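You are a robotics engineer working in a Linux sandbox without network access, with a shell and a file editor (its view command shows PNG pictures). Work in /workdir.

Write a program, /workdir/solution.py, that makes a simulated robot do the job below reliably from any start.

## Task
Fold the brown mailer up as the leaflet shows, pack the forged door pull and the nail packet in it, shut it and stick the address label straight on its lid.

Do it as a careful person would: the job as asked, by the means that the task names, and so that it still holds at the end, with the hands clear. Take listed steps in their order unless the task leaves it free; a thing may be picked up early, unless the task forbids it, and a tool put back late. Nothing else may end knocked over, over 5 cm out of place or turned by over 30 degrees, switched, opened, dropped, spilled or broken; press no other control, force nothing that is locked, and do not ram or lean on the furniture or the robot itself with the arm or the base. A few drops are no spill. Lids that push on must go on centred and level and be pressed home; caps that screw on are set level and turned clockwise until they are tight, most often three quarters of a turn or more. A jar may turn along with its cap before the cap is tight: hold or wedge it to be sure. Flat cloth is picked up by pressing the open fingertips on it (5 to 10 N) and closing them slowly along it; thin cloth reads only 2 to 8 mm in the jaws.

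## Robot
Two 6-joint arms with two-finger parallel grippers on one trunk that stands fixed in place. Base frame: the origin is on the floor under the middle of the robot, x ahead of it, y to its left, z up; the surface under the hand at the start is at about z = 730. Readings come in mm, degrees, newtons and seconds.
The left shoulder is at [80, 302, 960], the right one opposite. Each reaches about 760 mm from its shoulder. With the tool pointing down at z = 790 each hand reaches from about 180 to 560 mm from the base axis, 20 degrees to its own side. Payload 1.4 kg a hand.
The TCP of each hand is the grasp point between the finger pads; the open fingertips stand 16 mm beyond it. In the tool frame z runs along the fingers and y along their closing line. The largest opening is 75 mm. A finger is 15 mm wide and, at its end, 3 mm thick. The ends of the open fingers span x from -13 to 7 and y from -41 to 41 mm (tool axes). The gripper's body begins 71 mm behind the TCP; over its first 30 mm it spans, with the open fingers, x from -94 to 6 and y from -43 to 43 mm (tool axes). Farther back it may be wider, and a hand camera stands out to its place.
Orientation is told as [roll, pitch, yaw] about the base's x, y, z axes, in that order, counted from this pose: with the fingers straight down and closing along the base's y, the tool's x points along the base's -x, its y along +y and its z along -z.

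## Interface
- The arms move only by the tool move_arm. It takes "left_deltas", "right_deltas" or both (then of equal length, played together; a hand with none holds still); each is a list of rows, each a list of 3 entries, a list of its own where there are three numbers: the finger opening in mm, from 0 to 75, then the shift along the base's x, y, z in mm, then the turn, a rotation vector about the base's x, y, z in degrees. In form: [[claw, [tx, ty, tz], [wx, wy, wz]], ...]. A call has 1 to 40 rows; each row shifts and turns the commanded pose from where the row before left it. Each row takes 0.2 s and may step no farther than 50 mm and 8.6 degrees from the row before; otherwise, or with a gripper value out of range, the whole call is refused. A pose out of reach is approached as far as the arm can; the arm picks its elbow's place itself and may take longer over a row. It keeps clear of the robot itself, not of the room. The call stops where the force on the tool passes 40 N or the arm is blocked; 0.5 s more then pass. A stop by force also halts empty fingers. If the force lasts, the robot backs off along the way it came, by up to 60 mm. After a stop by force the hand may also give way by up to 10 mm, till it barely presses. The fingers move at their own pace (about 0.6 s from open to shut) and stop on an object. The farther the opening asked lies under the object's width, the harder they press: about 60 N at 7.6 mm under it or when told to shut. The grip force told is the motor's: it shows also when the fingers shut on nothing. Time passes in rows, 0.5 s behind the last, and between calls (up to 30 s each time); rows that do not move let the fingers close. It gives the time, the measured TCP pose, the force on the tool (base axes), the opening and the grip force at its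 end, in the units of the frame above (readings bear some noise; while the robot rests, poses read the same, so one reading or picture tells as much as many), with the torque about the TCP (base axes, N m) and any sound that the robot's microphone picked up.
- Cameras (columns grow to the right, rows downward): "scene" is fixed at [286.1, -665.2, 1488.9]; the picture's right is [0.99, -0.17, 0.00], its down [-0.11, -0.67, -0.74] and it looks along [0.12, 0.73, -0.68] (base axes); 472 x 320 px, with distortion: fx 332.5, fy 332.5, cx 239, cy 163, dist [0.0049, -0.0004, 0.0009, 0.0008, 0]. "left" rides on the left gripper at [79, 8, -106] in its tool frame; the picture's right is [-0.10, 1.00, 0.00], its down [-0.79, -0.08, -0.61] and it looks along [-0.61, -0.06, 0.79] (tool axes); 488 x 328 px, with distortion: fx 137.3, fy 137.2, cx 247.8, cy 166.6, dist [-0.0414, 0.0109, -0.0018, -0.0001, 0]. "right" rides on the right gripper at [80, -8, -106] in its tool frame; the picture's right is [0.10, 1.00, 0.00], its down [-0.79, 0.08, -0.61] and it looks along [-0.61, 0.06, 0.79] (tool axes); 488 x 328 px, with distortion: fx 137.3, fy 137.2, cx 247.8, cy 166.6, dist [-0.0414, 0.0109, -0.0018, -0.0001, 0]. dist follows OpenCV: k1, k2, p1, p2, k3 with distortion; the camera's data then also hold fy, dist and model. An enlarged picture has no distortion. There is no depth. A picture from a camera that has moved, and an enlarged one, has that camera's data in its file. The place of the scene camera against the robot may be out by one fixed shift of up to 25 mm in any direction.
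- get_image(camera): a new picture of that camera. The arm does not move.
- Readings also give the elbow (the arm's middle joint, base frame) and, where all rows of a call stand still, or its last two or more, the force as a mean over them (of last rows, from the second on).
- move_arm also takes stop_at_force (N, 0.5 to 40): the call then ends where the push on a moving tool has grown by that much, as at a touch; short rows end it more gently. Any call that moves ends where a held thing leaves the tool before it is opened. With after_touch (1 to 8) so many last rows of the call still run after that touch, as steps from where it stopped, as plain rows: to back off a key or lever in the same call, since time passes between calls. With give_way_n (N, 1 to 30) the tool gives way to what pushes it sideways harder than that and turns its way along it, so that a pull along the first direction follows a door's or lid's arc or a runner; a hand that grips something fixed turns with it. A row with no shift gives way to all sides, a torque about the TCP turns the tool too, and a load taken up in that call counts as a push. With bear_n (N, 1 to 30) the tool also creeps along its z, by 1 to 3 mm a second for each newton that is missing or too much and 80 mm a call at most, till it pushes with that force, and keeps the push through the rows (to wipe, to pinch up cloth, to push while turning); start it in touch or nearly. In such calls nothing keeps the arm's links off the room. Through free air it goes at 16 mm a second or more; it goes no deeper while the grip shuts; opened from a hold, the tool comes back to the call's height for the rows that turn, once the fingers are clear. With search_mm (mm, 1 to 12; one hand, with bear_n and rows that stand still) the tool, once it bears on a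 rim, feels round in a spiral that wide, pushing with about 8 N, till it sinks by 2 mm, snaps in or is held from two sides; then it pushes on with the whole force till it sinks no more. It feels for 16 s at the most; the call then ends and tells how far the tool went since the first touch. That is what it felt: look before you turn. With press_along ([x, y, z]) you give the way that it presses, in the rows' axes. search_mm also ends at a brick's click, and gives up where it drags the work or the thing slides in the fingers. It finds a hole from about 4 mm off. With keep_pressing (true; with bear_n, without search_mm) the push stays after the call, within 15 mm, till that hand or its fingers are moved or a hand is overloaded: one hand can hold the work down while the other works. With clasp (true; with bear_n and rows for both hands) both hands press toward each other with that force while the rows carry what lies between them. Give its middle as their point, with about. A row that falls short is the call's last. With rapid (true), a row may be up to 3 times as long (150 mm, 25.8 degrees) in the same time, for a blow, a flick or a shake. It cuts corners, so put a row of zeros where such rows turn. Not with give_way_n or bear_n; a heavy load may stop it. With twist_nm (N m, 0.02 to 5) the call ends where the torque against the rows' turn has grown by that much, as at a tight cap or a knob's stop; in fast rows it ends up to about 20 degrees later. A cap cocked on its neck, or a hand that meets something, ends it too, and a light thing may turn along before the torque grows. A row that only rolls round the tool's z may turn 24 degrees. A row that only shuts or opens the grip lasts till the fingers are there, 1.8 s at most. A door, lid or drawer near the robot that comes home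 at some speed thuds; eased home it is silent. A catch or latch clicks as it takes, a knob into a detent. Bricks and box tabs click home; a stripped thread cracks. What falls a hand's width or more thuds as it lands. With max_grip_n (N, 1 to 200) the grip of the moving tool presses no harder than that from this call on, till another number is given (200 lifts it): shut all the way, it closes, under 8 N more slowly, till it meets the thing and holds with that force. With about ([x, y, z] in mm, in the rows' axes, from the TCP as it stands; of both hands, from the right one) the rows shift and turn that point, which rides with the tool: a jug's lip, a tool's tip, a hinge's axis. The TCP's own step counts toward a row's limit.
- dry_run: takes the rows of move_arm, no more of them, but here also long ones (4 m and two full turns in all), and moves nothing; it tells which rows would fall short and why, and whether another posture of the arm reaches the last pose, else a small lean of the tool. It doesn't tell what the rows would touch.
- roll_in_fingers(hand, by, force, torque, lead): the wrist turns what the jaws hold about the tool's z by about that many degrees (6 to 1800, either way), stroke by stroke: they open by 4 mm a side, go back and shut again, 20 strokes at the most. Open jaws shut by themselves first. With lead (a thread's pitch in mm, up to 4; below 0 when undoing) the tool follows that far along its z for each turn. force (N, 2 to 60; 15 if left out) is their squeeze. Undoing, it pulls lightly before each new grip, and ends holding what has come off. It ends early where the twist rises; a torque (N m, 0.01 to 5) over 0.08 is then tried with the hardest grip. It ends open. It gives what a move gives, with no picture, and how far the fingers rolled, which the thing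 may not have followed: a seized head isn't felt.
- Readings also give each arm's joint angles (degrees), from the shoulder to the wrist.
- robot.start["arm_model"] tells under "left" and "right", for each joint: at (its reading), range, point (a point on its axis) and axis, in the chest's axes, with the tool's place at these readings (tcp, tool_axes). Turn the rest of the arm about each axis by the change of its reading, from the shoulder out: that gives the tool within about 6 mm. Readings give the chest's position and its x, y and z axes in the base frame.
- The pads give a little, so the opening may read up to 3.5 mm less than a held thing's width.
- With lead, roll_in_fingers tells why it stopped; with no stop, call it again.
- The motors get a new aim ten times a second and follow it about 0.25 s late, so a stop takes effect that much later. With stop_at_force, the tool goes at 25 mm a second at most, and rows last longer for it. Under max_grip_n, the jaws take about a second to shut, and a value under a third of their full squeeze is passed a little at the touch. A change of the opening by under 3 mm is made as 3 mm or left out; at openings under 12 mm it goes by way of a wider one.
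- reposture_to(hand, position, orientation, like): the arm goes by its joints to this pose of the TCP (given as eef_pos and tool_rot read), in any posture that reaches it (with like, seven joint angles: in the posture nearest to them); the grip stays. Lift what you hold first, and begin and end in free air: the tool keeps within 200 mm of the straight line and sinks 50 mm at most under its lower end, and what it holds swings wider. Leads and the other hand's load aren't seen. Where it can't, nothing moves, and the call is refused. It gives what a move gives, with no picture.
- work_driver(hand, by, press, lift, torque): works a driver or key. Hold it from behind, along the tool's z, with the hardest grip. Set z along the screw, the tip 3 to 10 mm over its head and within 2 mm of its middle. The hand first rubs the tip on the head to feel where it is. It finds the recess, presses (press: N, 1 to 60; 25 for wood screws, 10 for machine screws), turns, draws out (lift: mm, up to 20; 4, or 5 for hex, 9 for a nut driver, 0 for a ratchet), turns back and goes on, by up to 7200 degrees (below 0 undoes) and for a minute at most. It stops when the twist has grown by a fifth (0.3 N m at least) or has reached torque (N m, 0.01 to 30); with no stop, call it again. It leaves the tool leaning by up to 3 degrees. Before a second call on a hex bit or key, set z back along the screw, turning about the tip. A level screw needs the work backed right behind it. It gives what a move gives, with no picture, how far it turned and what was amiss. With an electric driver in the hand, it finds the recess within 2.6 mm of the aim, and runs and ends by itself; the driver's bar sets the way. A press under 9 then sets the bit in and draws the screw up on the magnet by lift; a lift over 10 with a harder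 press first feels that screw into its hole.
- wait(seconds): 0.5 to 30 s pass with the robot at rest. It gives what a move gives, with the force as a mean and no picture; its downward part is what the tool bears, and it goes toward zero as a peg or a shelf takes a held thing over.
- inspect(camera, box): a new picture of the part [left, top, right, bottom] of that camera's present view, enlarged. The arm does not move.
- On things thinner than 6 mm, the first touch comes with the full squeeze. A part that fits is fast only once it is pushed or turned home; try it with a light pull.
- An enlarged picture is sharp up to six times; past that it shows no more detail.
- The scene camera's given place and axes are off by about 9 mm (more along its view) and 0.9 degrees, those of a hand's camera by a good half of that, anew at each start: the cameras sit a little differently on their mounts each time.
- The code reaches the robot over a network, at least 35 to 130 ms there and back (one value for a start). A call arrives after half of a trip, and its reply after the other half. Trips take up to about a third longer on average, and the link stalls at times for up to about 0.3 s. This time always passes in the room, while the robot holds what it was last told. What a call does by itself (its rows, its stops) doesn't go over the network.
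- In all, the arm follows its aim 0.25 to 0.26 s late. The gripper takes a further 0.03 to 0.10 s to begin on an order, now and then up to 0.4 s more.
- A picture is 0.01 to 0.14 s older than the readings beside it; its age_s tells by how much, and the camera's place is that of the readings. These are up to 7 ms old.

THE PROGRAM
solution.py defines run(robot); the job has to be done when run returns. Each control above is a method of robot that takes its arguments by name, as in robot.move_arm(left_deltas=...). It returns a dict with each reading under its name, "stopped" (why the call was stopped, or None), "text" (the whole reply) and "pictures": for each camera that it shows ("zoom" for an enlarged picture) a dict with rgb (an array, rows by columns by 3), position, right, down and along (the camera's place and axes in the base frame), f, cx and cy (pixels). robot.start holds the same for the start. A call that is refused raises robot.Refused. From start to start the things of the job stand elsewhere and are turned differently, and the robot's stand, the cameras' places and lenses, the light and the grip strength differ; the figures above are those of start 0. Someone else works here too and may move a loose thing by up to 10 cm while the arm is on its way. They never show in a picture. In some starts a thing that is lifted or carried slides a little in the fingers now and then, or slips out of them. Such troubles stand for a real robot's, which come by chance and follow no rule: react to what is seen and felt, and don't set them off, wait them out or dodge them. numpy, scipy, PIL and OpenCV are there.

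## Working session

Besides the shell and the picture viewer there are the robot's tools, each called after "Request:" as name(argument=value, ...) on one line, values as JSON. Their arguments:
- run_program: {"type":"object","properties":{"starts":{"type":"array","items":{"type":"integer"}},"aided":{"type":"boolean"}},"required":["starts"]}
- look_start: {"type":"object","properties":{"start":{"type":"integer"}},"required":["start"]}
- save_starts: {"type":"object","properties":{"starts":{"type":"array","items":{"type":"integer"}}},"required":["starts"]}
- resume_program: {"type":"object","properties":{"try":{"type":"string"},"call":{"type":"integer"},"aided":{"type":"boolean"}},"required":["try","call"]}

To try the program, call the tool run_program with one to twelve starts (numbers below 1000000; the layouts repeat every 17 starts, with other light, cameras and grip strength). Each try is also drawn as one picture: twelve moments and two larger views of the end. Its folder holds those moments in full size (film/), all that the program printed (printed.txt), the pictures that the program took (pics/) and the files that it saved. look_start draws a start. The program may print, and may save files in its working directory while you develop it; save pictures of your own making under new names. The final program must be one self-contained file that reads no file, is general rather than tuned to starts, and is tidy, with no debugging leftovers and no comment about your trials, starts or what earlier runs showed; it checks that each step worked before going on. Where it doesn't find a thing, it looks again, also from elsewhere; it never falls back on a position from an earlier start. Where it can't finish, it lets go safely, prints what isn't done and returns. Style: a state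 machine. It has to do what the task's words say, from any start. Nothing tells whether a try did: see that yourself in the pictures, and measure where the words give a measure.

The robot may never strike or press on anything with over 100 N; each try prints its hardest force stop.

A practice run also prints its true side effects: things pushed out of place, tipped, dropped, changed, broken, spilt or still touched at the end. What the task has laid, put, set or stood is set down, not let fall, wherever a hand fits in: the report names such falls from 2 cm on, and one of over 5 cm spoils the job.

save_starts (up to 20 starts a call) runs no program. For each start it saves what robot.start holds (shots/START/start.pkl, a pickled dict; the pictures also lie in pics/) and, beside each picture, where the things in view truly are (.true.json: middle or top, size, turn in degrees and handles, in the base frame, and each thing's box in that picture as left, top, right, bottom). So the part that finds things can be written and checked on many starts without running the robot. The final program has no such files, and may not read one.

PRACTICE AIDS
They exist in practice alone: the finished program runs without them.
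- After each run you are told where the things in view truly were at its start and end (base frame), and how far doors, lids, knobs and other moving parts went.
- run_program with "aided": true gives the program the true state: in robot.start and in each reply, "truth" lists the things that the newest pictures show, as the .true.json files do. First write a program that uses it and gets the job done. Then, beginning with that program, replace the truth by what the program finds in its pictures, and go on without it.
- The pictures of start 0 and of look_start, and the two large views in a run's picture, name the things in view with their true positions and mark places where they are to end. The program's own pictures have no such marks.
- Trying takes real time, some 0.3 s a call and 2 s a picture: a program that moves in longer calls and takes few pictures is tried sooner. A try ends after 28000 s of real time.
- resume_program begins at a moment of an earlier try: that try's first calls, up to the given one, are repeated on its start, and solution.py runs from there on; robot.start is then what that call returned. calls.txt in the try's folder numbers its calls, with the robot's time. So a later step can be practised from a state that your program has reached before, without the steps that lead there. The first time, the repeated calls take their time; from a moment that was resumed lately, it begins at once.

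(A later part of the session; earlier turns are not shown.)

```bash
cd /workdir; ls; ls src dev runs; cat b; cat src/a_math.py src/b_arm.py src/c_rig.py
```

```text
b
dev
mk
mont.py
pics
rect.py
runs
shots
solution.py
src
start0
v
dev:
base.py
cal1.py
e1.py
e10.py
e2.py
e3.py
e4.py
e5.py
e6.py
e7.py
e8.py
e9.py
flat.py
fr.py
g1.py
g2.py
g3.py
h.py
kin.py
lay.py
mock.py
mock2.py
t1.py
t2.py
t3.py
t4.py
t5.py
t6.py
t7.py
x_job.py

runs:
002_start4
003_start15
004_start1
005_start1
005_start9
006_start1
007_start1
008_start1
009_start1
010_start1
011_start1
012_start9
013_start9
014_start9
015_start9
016_start9
017_start9
018_start9
019_start9
020_start9
021_start9
022_start9
023_start9
024_start9
025_start9
026_start9
027_start9
028_start9

src:
a_math.py
b_arm.py
c_rig.py
#!/bin/bash
# ./b [RUN CALL] ; env STOP=state
cd /workdir; cat ${SRC:-src/a_math.py src/b_arm.py src/c_rig.py dev/x_job.py} dev/h.py > solution.py
if [ -n "$1" ]; then echo "RESUME=('$1',$2)" >> solution.py; else echo "RESUME=None" >> solution.py; fi
echo "STOP='$STOP'" >> solution.py; python3 -m pyflakes solution.py 2>/dev/null | head; python3 -c "import ast;ast.parse(open('solution.py').read())"
from collections import namedtuple

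import cv2
import numpy as np
from scipy.spatial.transform import Rotation

TABLE = 730.0
HANDS = ('left', 'right')
OTHER = {'left': 'right', 'right': 'left'}
SIDE = {'left': 1, 'right': -1}
UP = np.array([0.0, 0.0, 1.0])
DOWN = np.diag([-1.0, 1.0, -1.0])


class Trouble(Exception):
    """A step did not go as it should."""


def vec(*values):
    return np.array(values, float)


def norm(v):
    return np.linalg.norm(v, axis=-1)


def unit(v):
    return v / np.maximum(norm(v), 1e-9)[..., None]


def sin(degrees):
    return np.sin(np.radians(degrees))


def cos(degrees):
    return np.cos(np.radians(degrees))


def wrap(degrees):
    return (degrees + 180.0) % 360.0 - 180.0


def azimuth(v):
    return np.degrees(np.arctan2(v[..., 1], v[..., 0]))


def turn(rotvec):
    """Rotation matrix of a rotation vector in degrees."""
    return cv2.Rodrigues(np.radians(np.asarray(rotvec, float)))[0]


def turn_of(R):
    """Rotation vector, in degrees, of a rotation matrix."""
    return Rotation.from_matrix(R).as_rotvec(degrees=True)


def Rx(a):
    return turn([a, 0, 0])


def Ry(a):
    return turn([0, a, 0])


def Rz(a):
    return turn([0, 0, a])


# A pose for one hand: the tool point `tip` is to be at p with the tool's axes R, pushing with `push` newtons.
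Goal = namedtuple('Goal', 'p R claw tip push')


class Place:
    """A frame on the table. With mirror = -1 its x axis is reversed, so one plan serves both sides."""

    def __init__(self, xy, yaw, mirror=1):
        self.xy, self.yaw, self.mirror = vec(*xy[:2]), wrap(yaw), mirror
        self.origin = vec(*self.xy, TABLE)
        self.axes = Rz(yaw) * [mirror, 1, 1]

    def mirrored(self, mirror):
        return Place(self.xy, self.yaw, mirror)

    def world(self, points):
        return np.asarray(points, float) @ self.axes.T + self.origin

    def local(self, points):
        return (np.asarray(points, float) - self.origin) @ self.axes

    def goal(self, at, lean=(0, 0), cam=0, claw=0, finger=(0, 0), push=(0, 0, 0)):
        """Fingertips at `at`, the wrist leaning toward +x and +y by `lean` degrees, the camera side toward
        the azimuth `cam`. With `finger`, the tip of the finger on that side is placed, not the middle."""
        R = self.axes @ Rx(-lean[1]) @ Ry(lean[0]) @ Rz(cam - 180) @ DOWN * [1, self.mirror, 1]
        which = np.sign(np.round(R[:, 1] @ self.axes @ vec(*finger, 0), 6))
        return Goal(self.world(at), R, claw, vec(1, which * claw / 2, 16), self.axes @ vec(*push))


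# ---------------------------------------------------------------- arms

JOINTS = [0, 1, 3, 4, 5, 6]
JOINT_STIFFNESS = vec(250, 300, 300, 30, 25, 9)
# Balls (x, y, z, radius) that cover the gripper, in the tool frame.
GRIPPER = vec((1, 0, 12, 4), (-5, 0, -6, 12), (-15, 0, -28, 20), (-30, 0, -52, 24), (-70, 0, -56, 18),
              (-8, 29, -84, 15), (-8, -29, -84, 15), (-80, 29, -84, 15), (-80, -29, -84, 15),
              (-44, 29, -84, 15), (-44, -29, -84, 15), (-43, 0, -115, 32), (35, 0, -125, 10), (86, 0, -122, 19))
ARM_RADII = vec(26, 33, 50, 34, 33)
RADII = np.r_[GRIPPER[:, 3], ARM_RADII]


class Arm:
    """Kinematics of one arm, and the map between its readings and where the tool truly is."""

    def __init__(self, start, hand):
        model = start['arm_model'][hand]
        chest, origin = np.array(start['chest axes']).T, np.array(start['chest position'])
        self.q0 = np.array(model['at'])[JOINTS]
        self.range = np.array(model['range'])[JOINTS]
        self.points = np.array(model['point'])[JOINTS] @ chest.T + origin
        self.axes = unit(np.array(model['axis'])[JOINTS] @ chest.T)
        self.p0 = chest @ model['tcp'] + origin
        self.R0 = Rotation.from_matrix(chest @ np.array(model['tool_axes']).T).as_matrix()
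        P, A = self.points, self.axes
        wrist = P[4] + A[4] * ((P[5] - P[4]) @ A[4])
        self.shoulder = P[0]
        self.sense = np.sign(A[0, 2])
        self.lengths = norm((P[1] - P[0])[:2]), norm(P[2] - P[1]), norm(P[3] - P[2]), norm(wrist - P[3])
        self.wrist = self.R0.T @ (wrist - self.p0)
        self.zero = np.zeros(6)
        self.zero = self.q0 - self.solve(self.p0, self.R0)[0]
        self.offset = np.zeros(6)
        self.sag = vec(0, 0, 0.3, 0.35, 0.15, 0)
        self.shift = np.zeros(3)
        self.yaw = 0.0

    def forward(self, q):
        """TCP, tool axes, joint axes and points on them."""
        R, t, axes, points = np.eye(3), np.zeros(3), [], []
        for axis, point, change in zip(self.axes, self.points, q - self.q0):
            axes.append(R @ axis)
            points.append(R @ point + t)
            step = turn(axis * change)
            t, R = t + R @ (point - step @ point), R @ step
        return R @ self.p0 + t, R @ self.R0, np.array(axes), np.array(points)

    def solve(self, p, R):
        """Joint angles, room to the nearest limit (about degrees) and covering balls, for any batch of poses."""
        r0, l1, l2, l3 = self.lengths
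        wrist = p + R @ self.wrist
        out = unit((wrist - self.shoulder) * [1, 1, 0])
        z = R[..., 2]
        side = np.arcsin(np.clip((z * np.cross(UP, out)).sum(-1), -1, 1))
        pitch = np.arctan2((z * out).sum(-1), z[..., 2]) % (2 * np.pi)
        s, c = np.sin(pitch)[..., None], np.cos(pitch)[..., None]
        knuckle, across = wrist - l3 * (s * out + c * UP), s * UP - c * out
        root = vec(*self.shoulder[:2], self.points[1, 2]) + r0 * out
        span = knuckle - root
        slack = l1 + l2 - norm(span)
        length = np.minimum(norm(span), l1 + l2 - 1e-6)
        bend = np.arccos(np.clip((length ** 2 - l1 ** 2 - l2 ** 2) / (2 * l1 * l2), -1, 1))
        lift = np.arctan2((span * out).sum(-1), span[..., 2]) - np.arcsin(np.minimum(l2 * np.sin(bend) / length, 1))
        roll = np.arctan2((R[..., 1] * across).sum(-1), -(R[..., 0] * across).sum(-1))
        q = np.degrees(np.stack([self.sense * np.radians(azimuth(out)), lift, bend, pitch - lift - bend,
                                 -self.sense * side, self.sense * roll], -1)) + self.zero
        room = np.minimum(np.minimum(q - self.range[:, 0], self.range[:, 1] - q).min(-1), 0.7 * slack)
        back = unit(root + l1 * (np.sin(lift)[..., None] * out + np.cos(lift)[..., None] * UP) - knuckle)
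        links = np.stack([knuckle + 130 * back, knuckle + 70 * back, knuckle - 9 * back, wrist, wrist + 70 * across], -2)
        balls = np.concatenate([p[..., None, :] + GRIPPER[:, :3] @ np.swapaxes(R, -1, -2), links], -2)
        return q, room, balls

    def loads(self, q):
        """TCP, tool axes, Jacobian (per degree) and gravity torques."""
        p, R, A, P = self.forward(q)
        masses = [(1, 1.3, (P[1] + P[2]) / 2), (2, 1.0, (P[2] + P[3]) / 2), (3, 0.45, P[4]), (4, 0.4, P[5]),
                  (5, 0.6, p + R @ [-43, 0, -90])]
        torque = np.zeros(6)
        for link, mass, centre in masses:
            torque[:link + 1] += (A * np.cross(centre - P, -9.81e-3 * mass * UP)).sum(1)[:link + 1]
        return p, R, np.vstack([np.radians(np.cross(A, p - P).T), A.T]), torque

    def truly(self, p, R):
        """Where the tool is when it reads p, R."""
        _, _, jacobian, torque = self.loads(self.solve(p, R)[0])
        error = jacobian @ (self.offset + self.sag * torque)
        swing = np.cross(np.radians(self.yaw) * UP, p - [400, 0, 0])
        return p + error[:3] + self.shift + swing, turn(error[3:] + self.yaw * UP) @ R

    def reading(self, goal):
        """The pose to command for a goal."""
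        p, R = goal.p - goal.R @ goal.tip, goal.R
        a, B = p, R
        for _ in range(3):
            got, axes = self.truly(a, B)
            a, B = a + p - got, R @ axes.T @ B
        if goal.push.any():
            jacobian = self.loads(self.solve(a, B)[0])[2]
            lever = np.degrees(jacobian[:3].T) + np.cross(jacobian[3:].T, B @ goal.tip)
            give = jacobian @ np.degrees(lever @ goal.push / 1000 / JOINT_STIFFNESS)
            a, B = a + give[:3], turn(give[3:]) @ B
        return a, B


# ---------------------------------------------------------------- moving

class Rig:
    """Both arms, moved by goals."""

    def __init__(self, robot):
        self.robot, self.state = robot, robot.start
        self.arms = {h: Arm(robot.start, h) for h in HANDS}
        self.command = {h: self.read(h) for h in HANDS}
        self.claw = {h: float(np.clip(round(self.width(h)), 0, 75)) for h in HANDS}
        self.goal = {}

    def read(self, hand):
        angles = Rotation.from_euler('xyz', self.state[hand + '_tool_rot'], degrees=True)
        return vec(*self.state[hand + '_eef_pos']), angles.as_matrix() @ DOWN

    def pose(self, hand):
        return self.arms[hand].truly(*self.read(hand))

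    def tip(self, hand, point=None):
        p, R = self.pose(hand)
        return p + R @ (self.goal[hand].tip if point is None else point)

    def force(self, hand):
        return vec(*self.state[hand + '_wrist_force'])

    def width(self, hand):
        return self.state[hand + '_gripper_width']

    def rows(self, paths, speed, spin):
        """Cuts the paths, played together, into rows; gives the rows and the pose after each."""
        now = dict(self.command)
        rows, poses = {h: [] for h in paths}, {h: [] for h in paths}
        for i in range(max(map(len, paths.values()))):
            goals = {h: path[min(i, len(path) - 1)] for h, path in paths.items()}
            ends = {h: self.arms[h].reading(goal) for h, goal in goals.items()}
            steps = {h: (p - now[h][0], turn_of(R @ now[h][1].T)) for h, (p, R) in ends.items()}
            count = int(max(max(norm(d) / speed, norm(w) / spin) for d, w in steps.values())) + 1
            for h, (d, w) in steps.items():
                for k in range(1, count + 1):
                    rows[h].append([float(goals[h].claw), (d / count).tolist(), (w / count).tolist()])
                    poses[h].append((now[h][0] + d * k / count, turn(w * k / count) @ now[h][1]))
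                now[h] = ends[h]
        return rows, poses

    def move(self, paths, speed=30, spin=7, **options):
        """Plays a list of goals for each hand named; speed and spin are mm and degrees a row."""
        rows, poses = self.rows(paths, speed, spin)
        self.goal.update({h: path[-1] for h, path in paths.items()})
        for first in range(0, len(next(iter(rows.values()))), 40):
            part = slice(first, first + 40)
            self.state = self.robot.move_arm(**{h + '_deltas': rows[h][part] for h in paths}, **options)
            short = [f'{key} {self.state[key]}' for key in self.state if 'out of reach' in key]
            for h in paths:
                self.command[h], self.claw[h] = poses[h][part][-1], rows[h][part][-1][0]
            if self.state['stopped'] or short:
                self.command.update({h: self.read(h) for h in paths})
                raise Trouble(self.state['stopped'] or short[0])

    def go(self, hand, *goals, **options):
        self.move({hand: list(goals)}, **options)

    def follow(self, paths, speed=6, limit=18, every=2, again=1):
        """Plays paths against a load: after every few goals, the aim is moved by what the tips still lack."""
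        bias = {h: np.zeros(3) for h in paths}
        count = max(map(len, paths.values()))
        for first in [*range(0, count, every), *[count] * again]:
            part = {h: path[first:first + every] or path[-1:] for h, path in paths.items()}
            self.move({h: [g._replace(p=g.p + bias[h]) for g in goals] for h, goals in part.items()}, speed)
            for h, goals in part.items():
                total = bias[h] + 0.8 * (goals[-1].p - self.tip(h))
                bias[h] = total * min(1, limit / max(norm(total), 1e-6))

    def press(self, goals, force):
        """Lowers each hand from its goal till it bears with this force; gives how far each aim was lowered."""
        depth = {h: 0.0 for h in goals}
        for _ in range(10):
            self.move({h: [g._replace(p=g.p - depth[h] * UP)] for h, g in goals.items()}, speed=3)
            light = [h for h in goals if self.force(h)[2] < force]
            if not light:
                return depth
            for h in light:
                depth[h] += np.clip((force + 2 - self.force(h)[2]) / 4.5, 1, 2.5)
        raise Trouble('no surface under the fingers')

    def grip(self, hand, claw):
        self.goal[hand] = self.goal[hand]._replace(claw=claw)
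        self.claw[hand] = claw
        self.state = self.robot.move_arm(**{hand + '_deltas': [[float(claw), [0, 0, 0], [0, 0, 0]]] * 2})
        return self.width(hand)

    def wait(self, seconds):
        self.state = self.robot.wait(seconds=seconds)
```

```bash
cd /workdir; cat dev/x_job.py dev/h.py dev/mock2.py
```

```text
CAL={'left':([-0.61,0.48,-0.99,0.94,-0.62,-0.83],[0,-.02,.37,.42,.08,.03],[6.79,-0.27,-0.37]),'right':([0.1,0.34,-0.65,-0.66,0.6,-3.47],[0,-.03,.25,.37,.28,.03],[0.67,0.8,0.01])}
def arc(hinge, sense, r, a, lift=0.0):
    """Point (across, z) at radius r on a panel raised by a degrees, `lift` off its outer face."""
    return hinge + sense * (r * cos(a) + lift * sin(a)), 1.3 + r * sin(a) - lift * cos(a)
def fits(rig, paths):
    """least room to the limits, least gap between the arms, least x"""
    n = max(map(len, paths.values())); B = {}; room = []
    for h, path in paths.items():
        path = list(path) + [path[-1]] * (n - len(path))
        q, r, B[h] = rig.arms[h].solve(np.array([g.p - g.R @ g.tip for g in path]), np.array([g.R for g in path])); room.append(r.min())
    gap = (norm(B['left'][:, :, None] - B['right'][:, None]) - RADII[:, None] - RADII).min() if len(B) == 2 else 99
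    return min(room), gap, min((b[..., 0] - RADII).min() for b in B.values())
class Job:
    FIRST = 'lay'
    def __init__(s, robot):
        s.rig = Rig(robot)
        for h, (off, sag, b) in CAL.items():
            a = s.rig.arms[h]; a.offset, a.sag, a.shift, a.yaw = vec(*off), vec(*sag), vec(b[0], b[1], 0) + np.cross(np.radians(b[2]) * UP, [-15, -78, 0]), b[2]
        s.rig.arms['left'].shift[2] = 1
        s.F, s.K, s.m = 'left', 'right', 1
    def step(s, state): return getattr(s, state)()
    def box(s, mirror=1, tag='look', hand=None, cam='scene'):
        say(s, tag, hand, Place((0, 0), 0, mirror), cam); m = s.rig.robot.truth['brown mailer']; return Place(m['centre'], m['yaw'], mirror)
    def angle(s, name): return s.rig.robot.truth[name]['now']
    def drag(s, to, points):
        rig = s.rig; B = s.box(); dyaw = wrap(to.yaw - B.yaw)
        def at(h, t, z, push=np.zeros(3)):
            p = Place(B.xy + t * (to.xy - B.xy), B.yaw + t * dyaw).world([*points[h], z]); home = Place(p, azimuth(rig.arms[h].shoulder - p))
            return home.goal((0, 0, z), lean=(12, 0))._replace(push=push)
        print(fits(rig, {h: [at(h, t, 0) for t in (0, .5, 1)] for h in HANDS}))
        rig.move({h: [at(h, 0, 70), at(h, 0, 12)] for h in HANDS})
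        dz = rig.press({h: at(h, 0, 3) for h in HANDS}, 9); n = int(max(norm(at(h, 1, 0).p - at(h, 0, 0).p) for h in HANDS) / 35) + 1
        for k in range(1, n + 1):
            rig.move({h: [at(h, k / n, 3 - dz[h], 4 * unit(at(h, k / n, 0).p - at(h, (k - 1) / n, 0).p))] for h in HANDS}, speed=12)
            for h in HANDS: dz[h] -= np.clip((rig.force(h)[2] - 11) / 6, -1.5, 1.5)
        rig.move({h: [at(h, 1, 8), at(h, 1, 70)] for h in HANDS})
    def lay(s):
        s.drag(Place((365, 50), -180), {'left': (-20, -75), 'right': (40, 100)})
        return 'front_lift'
    def front_lift(s):
        rig, F, K = s.rig, s.F, s.K; X = 24; P = s.box(s.m)
        hold = lambda z, push=(0, 0, 0): P.goal((X, 5, z), lean=(0, 40), push=push)
        rig.move({K: [hold(70), hold(9)]})
        rig.go(K, hold(3), hold(2, (0, 0, -15)), speed=5)
        for lean, PUSH in ((14, 10), (4, 14)):
            lift = lambda y, z, push=0: P.goal((X, y, z), lean=(0, -lean), claw=36, finger=(0, -1), push=(0, push, 0))
            P = s.box(s.m, 'hold', K)
            rig.go(F, lift(-125, 60), lift(-113, 35), lift(-111, 9)); d = rig.press({F: lift(-111, 1)}, 8)[F]; z0 = rig.tip(F)[2] - TABLE + .7; print('z0', z0, d, rig.force(F))
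            for z in (1 - d, 2.5 - d, 4 - d, 5.5 - d, 7 - d, 9 - d, 11 - d, 14 - d, 18 - d, 24 - d):
                rig.go(F, lift(-105, z, push=PUSH), speed=3); say(s, f'z{z:.1f} {s.angle("front wall")}', F, P, cam=F); print('      ', s.angle('front wall'))
            rig.go(F, lift(-122, 42), speed=15)
        raise Trouble('x')
    def front_fold(s):
        rig, F, K = s.rig, s.F, s.K; X = 24; P = s.box(s.m, 'rel')
        if s.angle('front wall') < 10: raise Trouble('not up')
        lift = lambda y, z, lean=40: P.goal((X, y, z), lean=(0, -lean), claw=36, finger=(0, -1))
        rig.go(F, lift(-118, 20), lift(-112, 5 + s.z0), speed=12)
        rig.follow({F: [lift(-93, 6 + s.z0)] + [lift(*arc(-54, -1, 38, a, 1.3)) for a in (25, 50, 75)]}, again=0); say(s, '75', HANDS, P)
        rig.follow({F: [lift(*arc(-54, -1, 38, a, 1.3)) for a in (90, 105, 120, 132, 144)]}); say(s, '140', HANDS, P)
        rig.wait(8)
        rig.go(F, lift(*arc(-54, -1, 38, 110, 1.3)), lift(-75, 50), lift(-80, 85), speed=12)
        rig.go(K, P.goal((X, 10, 20), lean=(0, 40)), P.goal((X, 120, 170), lean=(0, 40)))
        return 'back_wall'
    def take_front(s, hand, P, x, lean, cam):
        g = lambda z, claw: P.goal((x + (z - 12) * np.tan(np.radians(lean)), -55.5 - z * 0.1, z), lean=(lean, -6), cam=cam, claw=claw)
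        s.rig.go(hand, g(80, 44), g(60, 44)); s.rig.go(hand, g(12, 44), speed=12); print('grip', s.rig.grip(hand, 0))
    def back_wall(s):
        rig, F, K = s.rig, s.F, s.K; P = s.box(s.m, 'free')
        s.take_front(F, P, 0, 0, 0); P = s.box(s.m, 'grip', F)
        wall = lambda a, down=0: P.goal((0, *arc(-54, -1, 11, a)), lean=(0, a - 90), push=(0, 0, -down))
        pusher = lambda r, a, lean=45: P.goal((0, *arc(54, 1, r, a, 3)), lean=(0, lean))
        rig.go(K, P.goal((0, 275, 170), lean=(0, 45)))
        rig.go(F, wall(70), wall(50), spin=5); say(s, 'tilt', F, P)
        rig.go(K, P.goal((0, 270, 70), lean=(0, 45)), P.goal((0, 205, 70), lean=(0, 45)), P.goal((0, 180, 100), lean=(0, 45)), speed=15); say(s, 'under', K, P)
        rig.move({F: [wall(68), wall(86, 5)], K: [pusher(145, 55), pusher(120, 75)]}, speed=12); say(s, 'lid', HANDS, P)
        rig.go(K, pusher(75, 85), pusher(38, 90), speed=10); say(s, 'down', HANDS, P)
        rig.follow({K: [pusher(38, a, 50) for a in (100, 112, 124, 134, 144)], F: [wall(86, 5)]}); say(s, '140', HANDS, P)
        rig.wait(8)
        rig.go(K, pusher(38, 110, 50), P.goal((0, 90, 35), lean=(0, 50)), P.goal((0, 200, 80), lean=(0, 50)), P.goal((0, 260, 200), lean=(0, 30)), speed=15)
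        rig.go(F, wall(86)); say(s, 'done', F, P)
        return 'turn_box'


# ================= dev harness (not part of the final program) =================
import pickle, traceback, os
np.set_printoptions(precision=1, suppress=True, linewidth=200)
def plain(o):
    if isinstance(o, tuple) and hasattr(o, '_fields'): return ('@t', type(o).__name__, [plain(v) for v in o])
    if isinstance(o, dict): return {k: plain(v) for k, v in o.items() if k not in ('pictures', 'truth')}
    if isinstance(o, (list, tuple)): return type(o)(plain(v) for v in o)
    if isinstance(o, Spy): return ('@r',)
    if type(o).__name__ in globals() and hasattr(o, '__dict__') and not isinstance(o, type):
        if type(o).__name__ == 'Rig' and plain.rig: return ('@rig',)
        if type(o).__name__ == 'Rig': plain.rig = True
        return ('@o', type(o).__name__, plain(o.__dict__))
    return o
def fancy(o, robot):
    if isinstance(o, tuple) and o and isinstance(o[0], str) and o[0].startswith('@'):
        if o[0] == '@r': return robot
        if o[0] == '@rig': return fancy.rig
        if o[0] == '@t': return globals()[o[1]](*[fancy(v, robot) for v in o[2]])
        x = object.__new__(globals()[o[1]])
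        if o[1] == 'Rig': fancy.rig = x
        x.__dict__.update(fancy(o[2], robot)); return x
    if isinstance(o, dict): return {k: fancy(v, robot) for k, v in o.items()}
    if isinstance(o, (list, tuple)): return type(o)(fancy(v, robot) for v in o)
    return o
class Spy:
    def __init__(s, robot):
        s.r = robot; s.start = robot.start; s.Refused = robot.Refused; s.n = 0; s.truth = {}; s.log = []; s.last = robot.start; s.tag = ''; s.note(robot.start)
    def note(s, r):
        for t in r.get('truth', []): s.truth[t['name'].replace('brown mailer ', '')] = t
    def __getattr__(s, name):
        f = getattr(s.r, name)
        def call(**k):
            s.n += 1; r = f(**k)
            if r.get('pictures'):
                s.note(r); s.log.append(dict(n=s.n, tag=s.tag, cam=k.get('camera'), pic=list(r['pictures'].values())[0], truth=r.get('truth'), all=dict(s.truth), state={a: b for a, b in s.last.items() if a not in ('pictures', 'truth', 'text', 'arm_model')}))
            elif 't' in r: s.last = r
            for a in r:
                if 'sound' in a or 'heard' in a or 'microphone' in a: print('   ~', s.n, a, r[a])
            return r
        return call
def say(job, tag, hand=None, place=None, cam='scene', half=200):
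    spy = job.rig.robot; spy.tag = tag; o = ''
    if cam == 'scene':
        p = spy.scene; X = vec(*spy.truth['brown mailer']['centre']) + [0, 0, 50] - p['position']; z = X @ p['along']
        w = p['f'] * half / z; H, W = p['rgb'].shape[:2]; h = w * H / W
        u = np.clip(p['cx'] + p['f'] * (X @ p['right']) / z, w, W - w); v = np.clip(p['cy'] + p['f'] * (X @ p['down']) / z, h, H - h)
        spy.inspect(camera='scene', box=[int(u - w), int(v - h), int(u + w), int(v + h)])
    elif cam: spy.get_image(camera=cam)
    m = spy.truth['brown mailer']; P = Place(m['centre'], m['yaw'], place.mirror if place else 1)
    for h in ([hand] if isinstance(hand, str) else hand or []): o += f" {h[0]}{P.local(job.rig.tip(h))} F{np.round(job.rig.force(h) @ P.axes).astype(int)} g{job.rig.width(h)}"
    print(f"#{spy.n} {spy.last['t']:.0f}s {tag}{o} |", ' '.join(f"{''.join(w[0] for w in n.split())}{t['now']:.0f}" for n, t in spy.truth.items() if 'now' in t and abs(t['now']) > 2.5), [int(c) for c in m['centre']], int(m['yaw']), m['tilt'] or '')
def run(robot):
    spy = Spy(robot)
    try:
        if RESUME:
            ck = pickle.load(open(f'/workdir/runs/{RESUME[0]}/ck_{RESUME[1]}.pkl', 'rb')); job = fancy(ck['job'], spy); state = ck['state']
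            spy.n, spy.scene, spy.truth = ck['n'], ck['scene'], ck['truth']; spy.last = job.rig.state
            for f in os.listdir(f'/workdir/runs/{RESUME[0]}'):
                if f.startswith('ck_') and pickle.load(open(f'/workdir/runs/{RESUME[0]}/{f}', 'rb'))['n'] <= spy.n: open(f, 'wb').write(open(f'/workdir/runs/{RESUME[0]}/{f}', 'rb').read())
        else:
            spy.scene = robot.start['pictures']['scene']; job = Job(spy); state = job.FIRST
        while state and state != STOP:
            plain.rig = False; pickle.dump(dict(job=plain(job), state=state, n=spy.n, scene=spy.scene, truth=spy.truth), open(f'ck_{spy.n}.pkl', 'wb'))
            print(f'== {state} @{spy.n}'); spy.tag = state; state = job.step(state)
        plain.rig = False; pickle.dump(dict(job=plain(job), state=state, n=spy.n, scene=spy.scene, truth=spy.truth), open(f'ck_{spy.n}.pkl', 'wb')); print(f'== {state} @{spy.n}')
    except Exception as e:
        print(''.join(traceback.format_exception(e)[-4:]) if not isinstance(e, Trouble) else f'TROUBLE #{spy.n} {e} line {[f.lineno for f in traceback.extract_tb(e.__traceback__)]}')
        if isinstance(e, Trouble): say(job, 'end', list(job.rig.goal))
    finally:
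        pickle.dump(spy.log, open('log.pkl', 'wb'))
"""kinematic dry check of solution.py: python3 dev/mock2.py [x y yaw]  (box truth stays fixed)"""
import sys,pickle,json,os,numpy as np,runpy,io,contextlib,traceback
G=runpy.run_path('/workdir/solution.py'); G=G['run'].__globals__
class Refused(Exception): pass
class Mock:
    Refused=Refused
    def __init__(s,n=9):
        s.start=pickle.load(open(f'/workdir/shots/{n}/start.pkl','rb')); T={}
        for c in['scene','left','right']:
            for t in json.load(open(f'/workdir/shots/{n}/pics/000_{c}.true.json'))['things']: T[t['name']]=t
        s.A={h:G['Arm'](s.start,h) for h in G['HANDS']}; s.pics=s.start['pictures']; s.n=0
        if G['RESUME']:
            ck=pickle.load(open(f"/workdir/runs/{G['RESUME'][0]}/ck_{G['RESUME'][1]}.pkl",'rb')); T=ck['truth']; rig=ck['job'][2]['rig'][2]; s.start.update(rig['state']); s.P=dict(rig['command']); s.n=ck['n']
        else: s.P={h:(np.array(s.start[h+'_eef_pos']),G['Rotation'].from_euler('xyz',s.start[h+'_tool_rot'],degrees=True).as_matrix()@G['DOWN']) for h in s.A}
        if len(sys.argv)>3: T['brown mailer'].update(centre=[float(sys.argv[1]),float(sys.argv[2]),731],yaw=float(sys.argv[3]))
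        for t in T.values():
            if 'front wall' in t['name']: t['now']=max(t['now'],20)
        s.start['truth']=list(T.values()); s.r={k:v for k,v in s.start.items() if k!='arm_model'}; s.r['pictures']={}
    def move_arm(s,**k):
        s.r=dict(s.r); s.n+=1; H=[h for h in s.A if k.get(h+'_deltas')]; n=len(k[H[0]+'_deltas']); assert 1<=n<=40; bad={}
        for i in range(n):
            for h in H:
                c,d,w=k[h+'_deltas'][i]; assert 0<=c<=75 and np.linalg.norm(d)<=50.001 and np.linalg.norm(w)<=8.6,(c,d,w)
                s.P[h]=(s.P[h][0]+d,G['turn'](w)@s.P[h][1]); s.r[h+'_gripper_width']=max(c,2)
            S={h:s.A[h].solve(*s.P[h]) for h in s.A}; R=G['RADII']
            v={'gap':(G['norm'](S['left'][2][:,None]-S['right'][2])-R[:,None]-R).min()+8}
            for h in H: v['room '+h]=S[h][1]-3; v['body '+h]=(S[h][2][:,0]-R+1000*(S[h][2][:,2]>980)).min()-160; v['table '+h]=(S[h][2][3:,2]-R[3:]).min()-730
            for a,b in v.items():
                if b<0 and b<bad.get(a,(0,))[0]: bad[a]=(round(b),S[a.split()[-1]][0].round() if 'room' in a else '')
        if bad: print('MOCK',s.n,[f.lineno-L0 for f in traceback.extract_stack() if f.filename.endswith('solution.py') and f.lineno>L0 and f.name not in('run','call','step')],bad,file=sys.stderr)
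        for h in H:
            p,R=s.P[h]; s.r[h+'_eef_pos']=p.tolist(); s.r[h+'_tool_rot']=G['Rotation'].from_matrix(R@G['DOWN']).as_euler('xyz',degrees=True).tolist(); s.r[h+'_wrist_force']=[0,0,14]
        s.r['t']+=.6+.2*n; return s.r
    def wait(s,seconds): s.n+=1; return s.r
    def get_image(s,camera): s.n+=1; return {'pictures':{camera:s.pics[camera]},'truth':s.start['truth']}
    def inspect(s,camera,box): s.n+=1; return {'pictures':{'zoom':s.pics[camera]},'truth':s.start['truth']}
L0=sum(len(open(f'/workdir/src/{f}.py').readlines()) for f in('a_math','b_arm','c_rig'))
os.chdir('/tmp'); m=Mock(); buf=io.StringIO()
with contextlib.redirect_stdout(buf): G['run'](m)
t=buf.getvalue(); print(t[t.find('File'):] if 'File' in t else '', [l for l in t.split('\n') if 'TROUBLE' in l or l.startswith('(')]); print('mock',m.n,'calls',round(m.r['t']),'s')
```

```bash
cd /workdir; ls shots/9 shots/9/pics; cat shots/9/pics/000_scene.true.json | head -c 5000; echo; cat mont.py; ls v | head -50; ls runs/027_start9 runs/027_start9/pics | head -60
```

```text
shots/9:
pics
start.pkl

shots/9/pics:
000_left.json
000_left.png
000_left.true.json
000_right.json
000_right.png
000_right.true.json
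000_scene.json
000_scene.png
000_scene.true.json
{"time_s": 0.0, "things": [{"name": "brown mailer", "centre": [415.0, 78.0, 731.0], "size": [176.0, 108.0, 3.0], "yaw": -111.0, "tilt": 0, "foot_top_z": [730.0, 733.0], "box": [184, 177, 250, 231]}, {"name": "forged door pull", "centre": [519.0, 365.0, 744.0], "size": [134.0, 29.0, 30.0], "yaw": 118.0, "tilt": 0, "foot_top_z": [729.0, 759.0], "box": [242, 129, 267, 151]}, {"name": "brown mailer inside", "top": [419.0, 77.0, 733.0], "size": [132.0, 81.0], "yaw": -111.0}, {"name": "nail packet", "centre": [407.0, 354.0, 739.0], "size": [75.0, 36.0, 18.0], "yaw": 157.0, "tilt": 0, "foot_top_z": [730.0, 748.0], "box": [206, 134, 232, 148]}, {"name": "address label", "centre": [586.0, -218.0, 805.0], "size": [89.0, 45.0, 0.0], "yaw": -87.0, "tilt": 0, "foot_top_z": [805.0, 806.0], "box": [290, 264, 326, 311]}, {"name": "brown mailer left front ear", "centre": [381.0, 207.0, 731.0], "handles": [[391.0, 223.0, 731.0]], "moves": "turns", "axis": [0.93, -0.36, 0.0], "pivot": [371.0, 186.0, 731.0], "now": -0.0, "shut_open": [90.0, 0.0], "box": [197, 165, 219, 177]}, {"name": "brown mailer right front ear", "centre": [303.0, 5.0, 731.0], "handles": [[300.0, -13.0, 731.0]], "moves": "turns", "axis": [-0.93, 0.36, 0.0], "pivot": [310.0, 28.0, 731.0], "now": -0.0, "shut_open": [90.0, 0.0], "box": [162, 214, 183, 233]}, {"name": "brown mailer left inner wall", "centre": [477.0, 238.0, 731.0], "handles": [[483.0, 254.0, 731.0]], "moves": "turns", "axis": [0.93, -0.36, 0.0], "pivot": [468.0, 214.0, 731.0], "now": 0.0, "shut_open": [90.0, 0.0], "box": [223, 156, 260, 173]}, {"name": "brown mailer right inner wall", "centre": [353.0, -82.0, 731.0], "handles": [[347.0, -98.0, 731.0]], "moves": "turns", "axis": [-0.93, 0.36, 0.0], "pivot": [362.0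, -58.0, 731.0], "now": 0.0, "shut_open": [90.0, 0.0], "box": [163, 237, 214, 267]}, {"name": "brown mailer left wall top", "centre": [466.0, 211.0, 731.0], "moves": "turns", "axis": [0.93, -0.36, 0.0], "pivot": [465.0, 208.0, 731.0], "now": 0.0, "shut_open": [90.0, 0.0], "box": [222, 165, 255, 174]}, {"name": "brown mailer right wall top", "centre": [363.0, -55.0, 731.0], "moves": "turns", "axis": [-0.93, 0.36, 0.0], "pivot": [365.0, -52.0, 731.0], "now": 0.0, "shut_open": [90.0, 0.0], "box": [173, 236, 215, 249]}, {"name": "brown mailer left outer wall", "centre": [456.0, 184.0, 731.0], "moves": "turns", "axis": [0.93, -0.36, 0.0], "pivot": [447.0, 161.0, 731.0], "now": -0.0, "shut_open": [90.0, 0.0], "box": [214, 166, 256, 186]}, {"name": "brown mailer right outer wall", "centre": [374.0, -28.0, 731.0], "moves": "turns", "axis": [-0.93, 0.36, 0.0], "pivot": [383.0, -4.0, 731.0], "now": -0.0, "shut_open": [90.0, 0.0], "box": [173, 220, 225, 249]}, {"name": "brown mailer front wall", "centre": [341.0, 107.0, 731.0], "moves": "turns", "axis": [0.36, 0.93, 0.0], "pivot": [365.0, 98.0, 731.0], "now": 0.0, "shut_open": [90.0, 0.0], "box": [166, 174, 213, 219]}, {"name": "brown mailer right back ear", "centre": [449.0, -51.0, 731.0], "handles": [[439.0, -67.0, 731.0]], "moves": "turns", "axis": [-0.93, 0.36, 0.0], "pivot": [459.0, -30.0, 731.0], "now": 0.0, "shut_open": [90.0, 0.0], "box": [219, 231, 245, 251]}, {"name": "brown mailer left back ear", "centre": [527.0, 151.0, 731.0], "handles": [[530.0, 170.0, 731.0]], "moves": "turns", "axis": [0.93, -0.36, 0.0], "pivot": [520.0, 128.0, 731.0], "now": 0.0, "shut_open": [90.0, 0.0], "box": [250, 176, 268, 190]}]}
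import sys
from PIL import Image, ImageDraw
def mont(files,out,cols=3,scale=1.0,lab=True):
    ims=[Image.open(f).convert('RGB') for f in files]
    w=int(max(i.width for i in ims)*scale);h=int(max(i.height for i in ims)*scale)
    W=Image.new('RGB',(w*min(cols,len(ims)),h*((len(ims)+cols-1)//cols)))
    for k,(i,f) in enumerate(zip(ims,files)):
        i=i.resize((int(i.width*scale),int(i.height*scale)),Image.LANCZOS)
        if lab: ImageDraw.Draw(i).text((3,3),f.split('/')[-1][:-4],fill=(255,255,0))
        W.paste(i,((k%cols)*w,(k//cols)*h))
    W.save(out)
if __name__=='__main__':
    mont(sys.argv[4:],sys.argv[1],int(sys.argv[2]),float(sys.argv[3]))
a.png
all_scene.png
cal_005_start1.pkl
cal_005_start9.pkl
m.png
rect_raw.png
s0_left.png
s0_right.png
s0_scene.png
runs/027_start9:
calls.txt
ck_0.pkl
ck_17.pkl
ck_31.pkl
film
film.png
log.pkl
pics
printed.txt
solution.py

runs/027_start9/pics:
000_left.json
000_left.png
000_right.json
000_right.png
000_scene.json
000_scene.png
001_zoom.json
001_zoom.png
021_zoom.json
021_zoom.png
025_zoom.json
025_zoom.png
032_zoom.json
032_zoom.png
035_zoom.json
035_zoom.png
038_zoom.json
038_zoom.png
039_zoom.json
039_zoom.png
```

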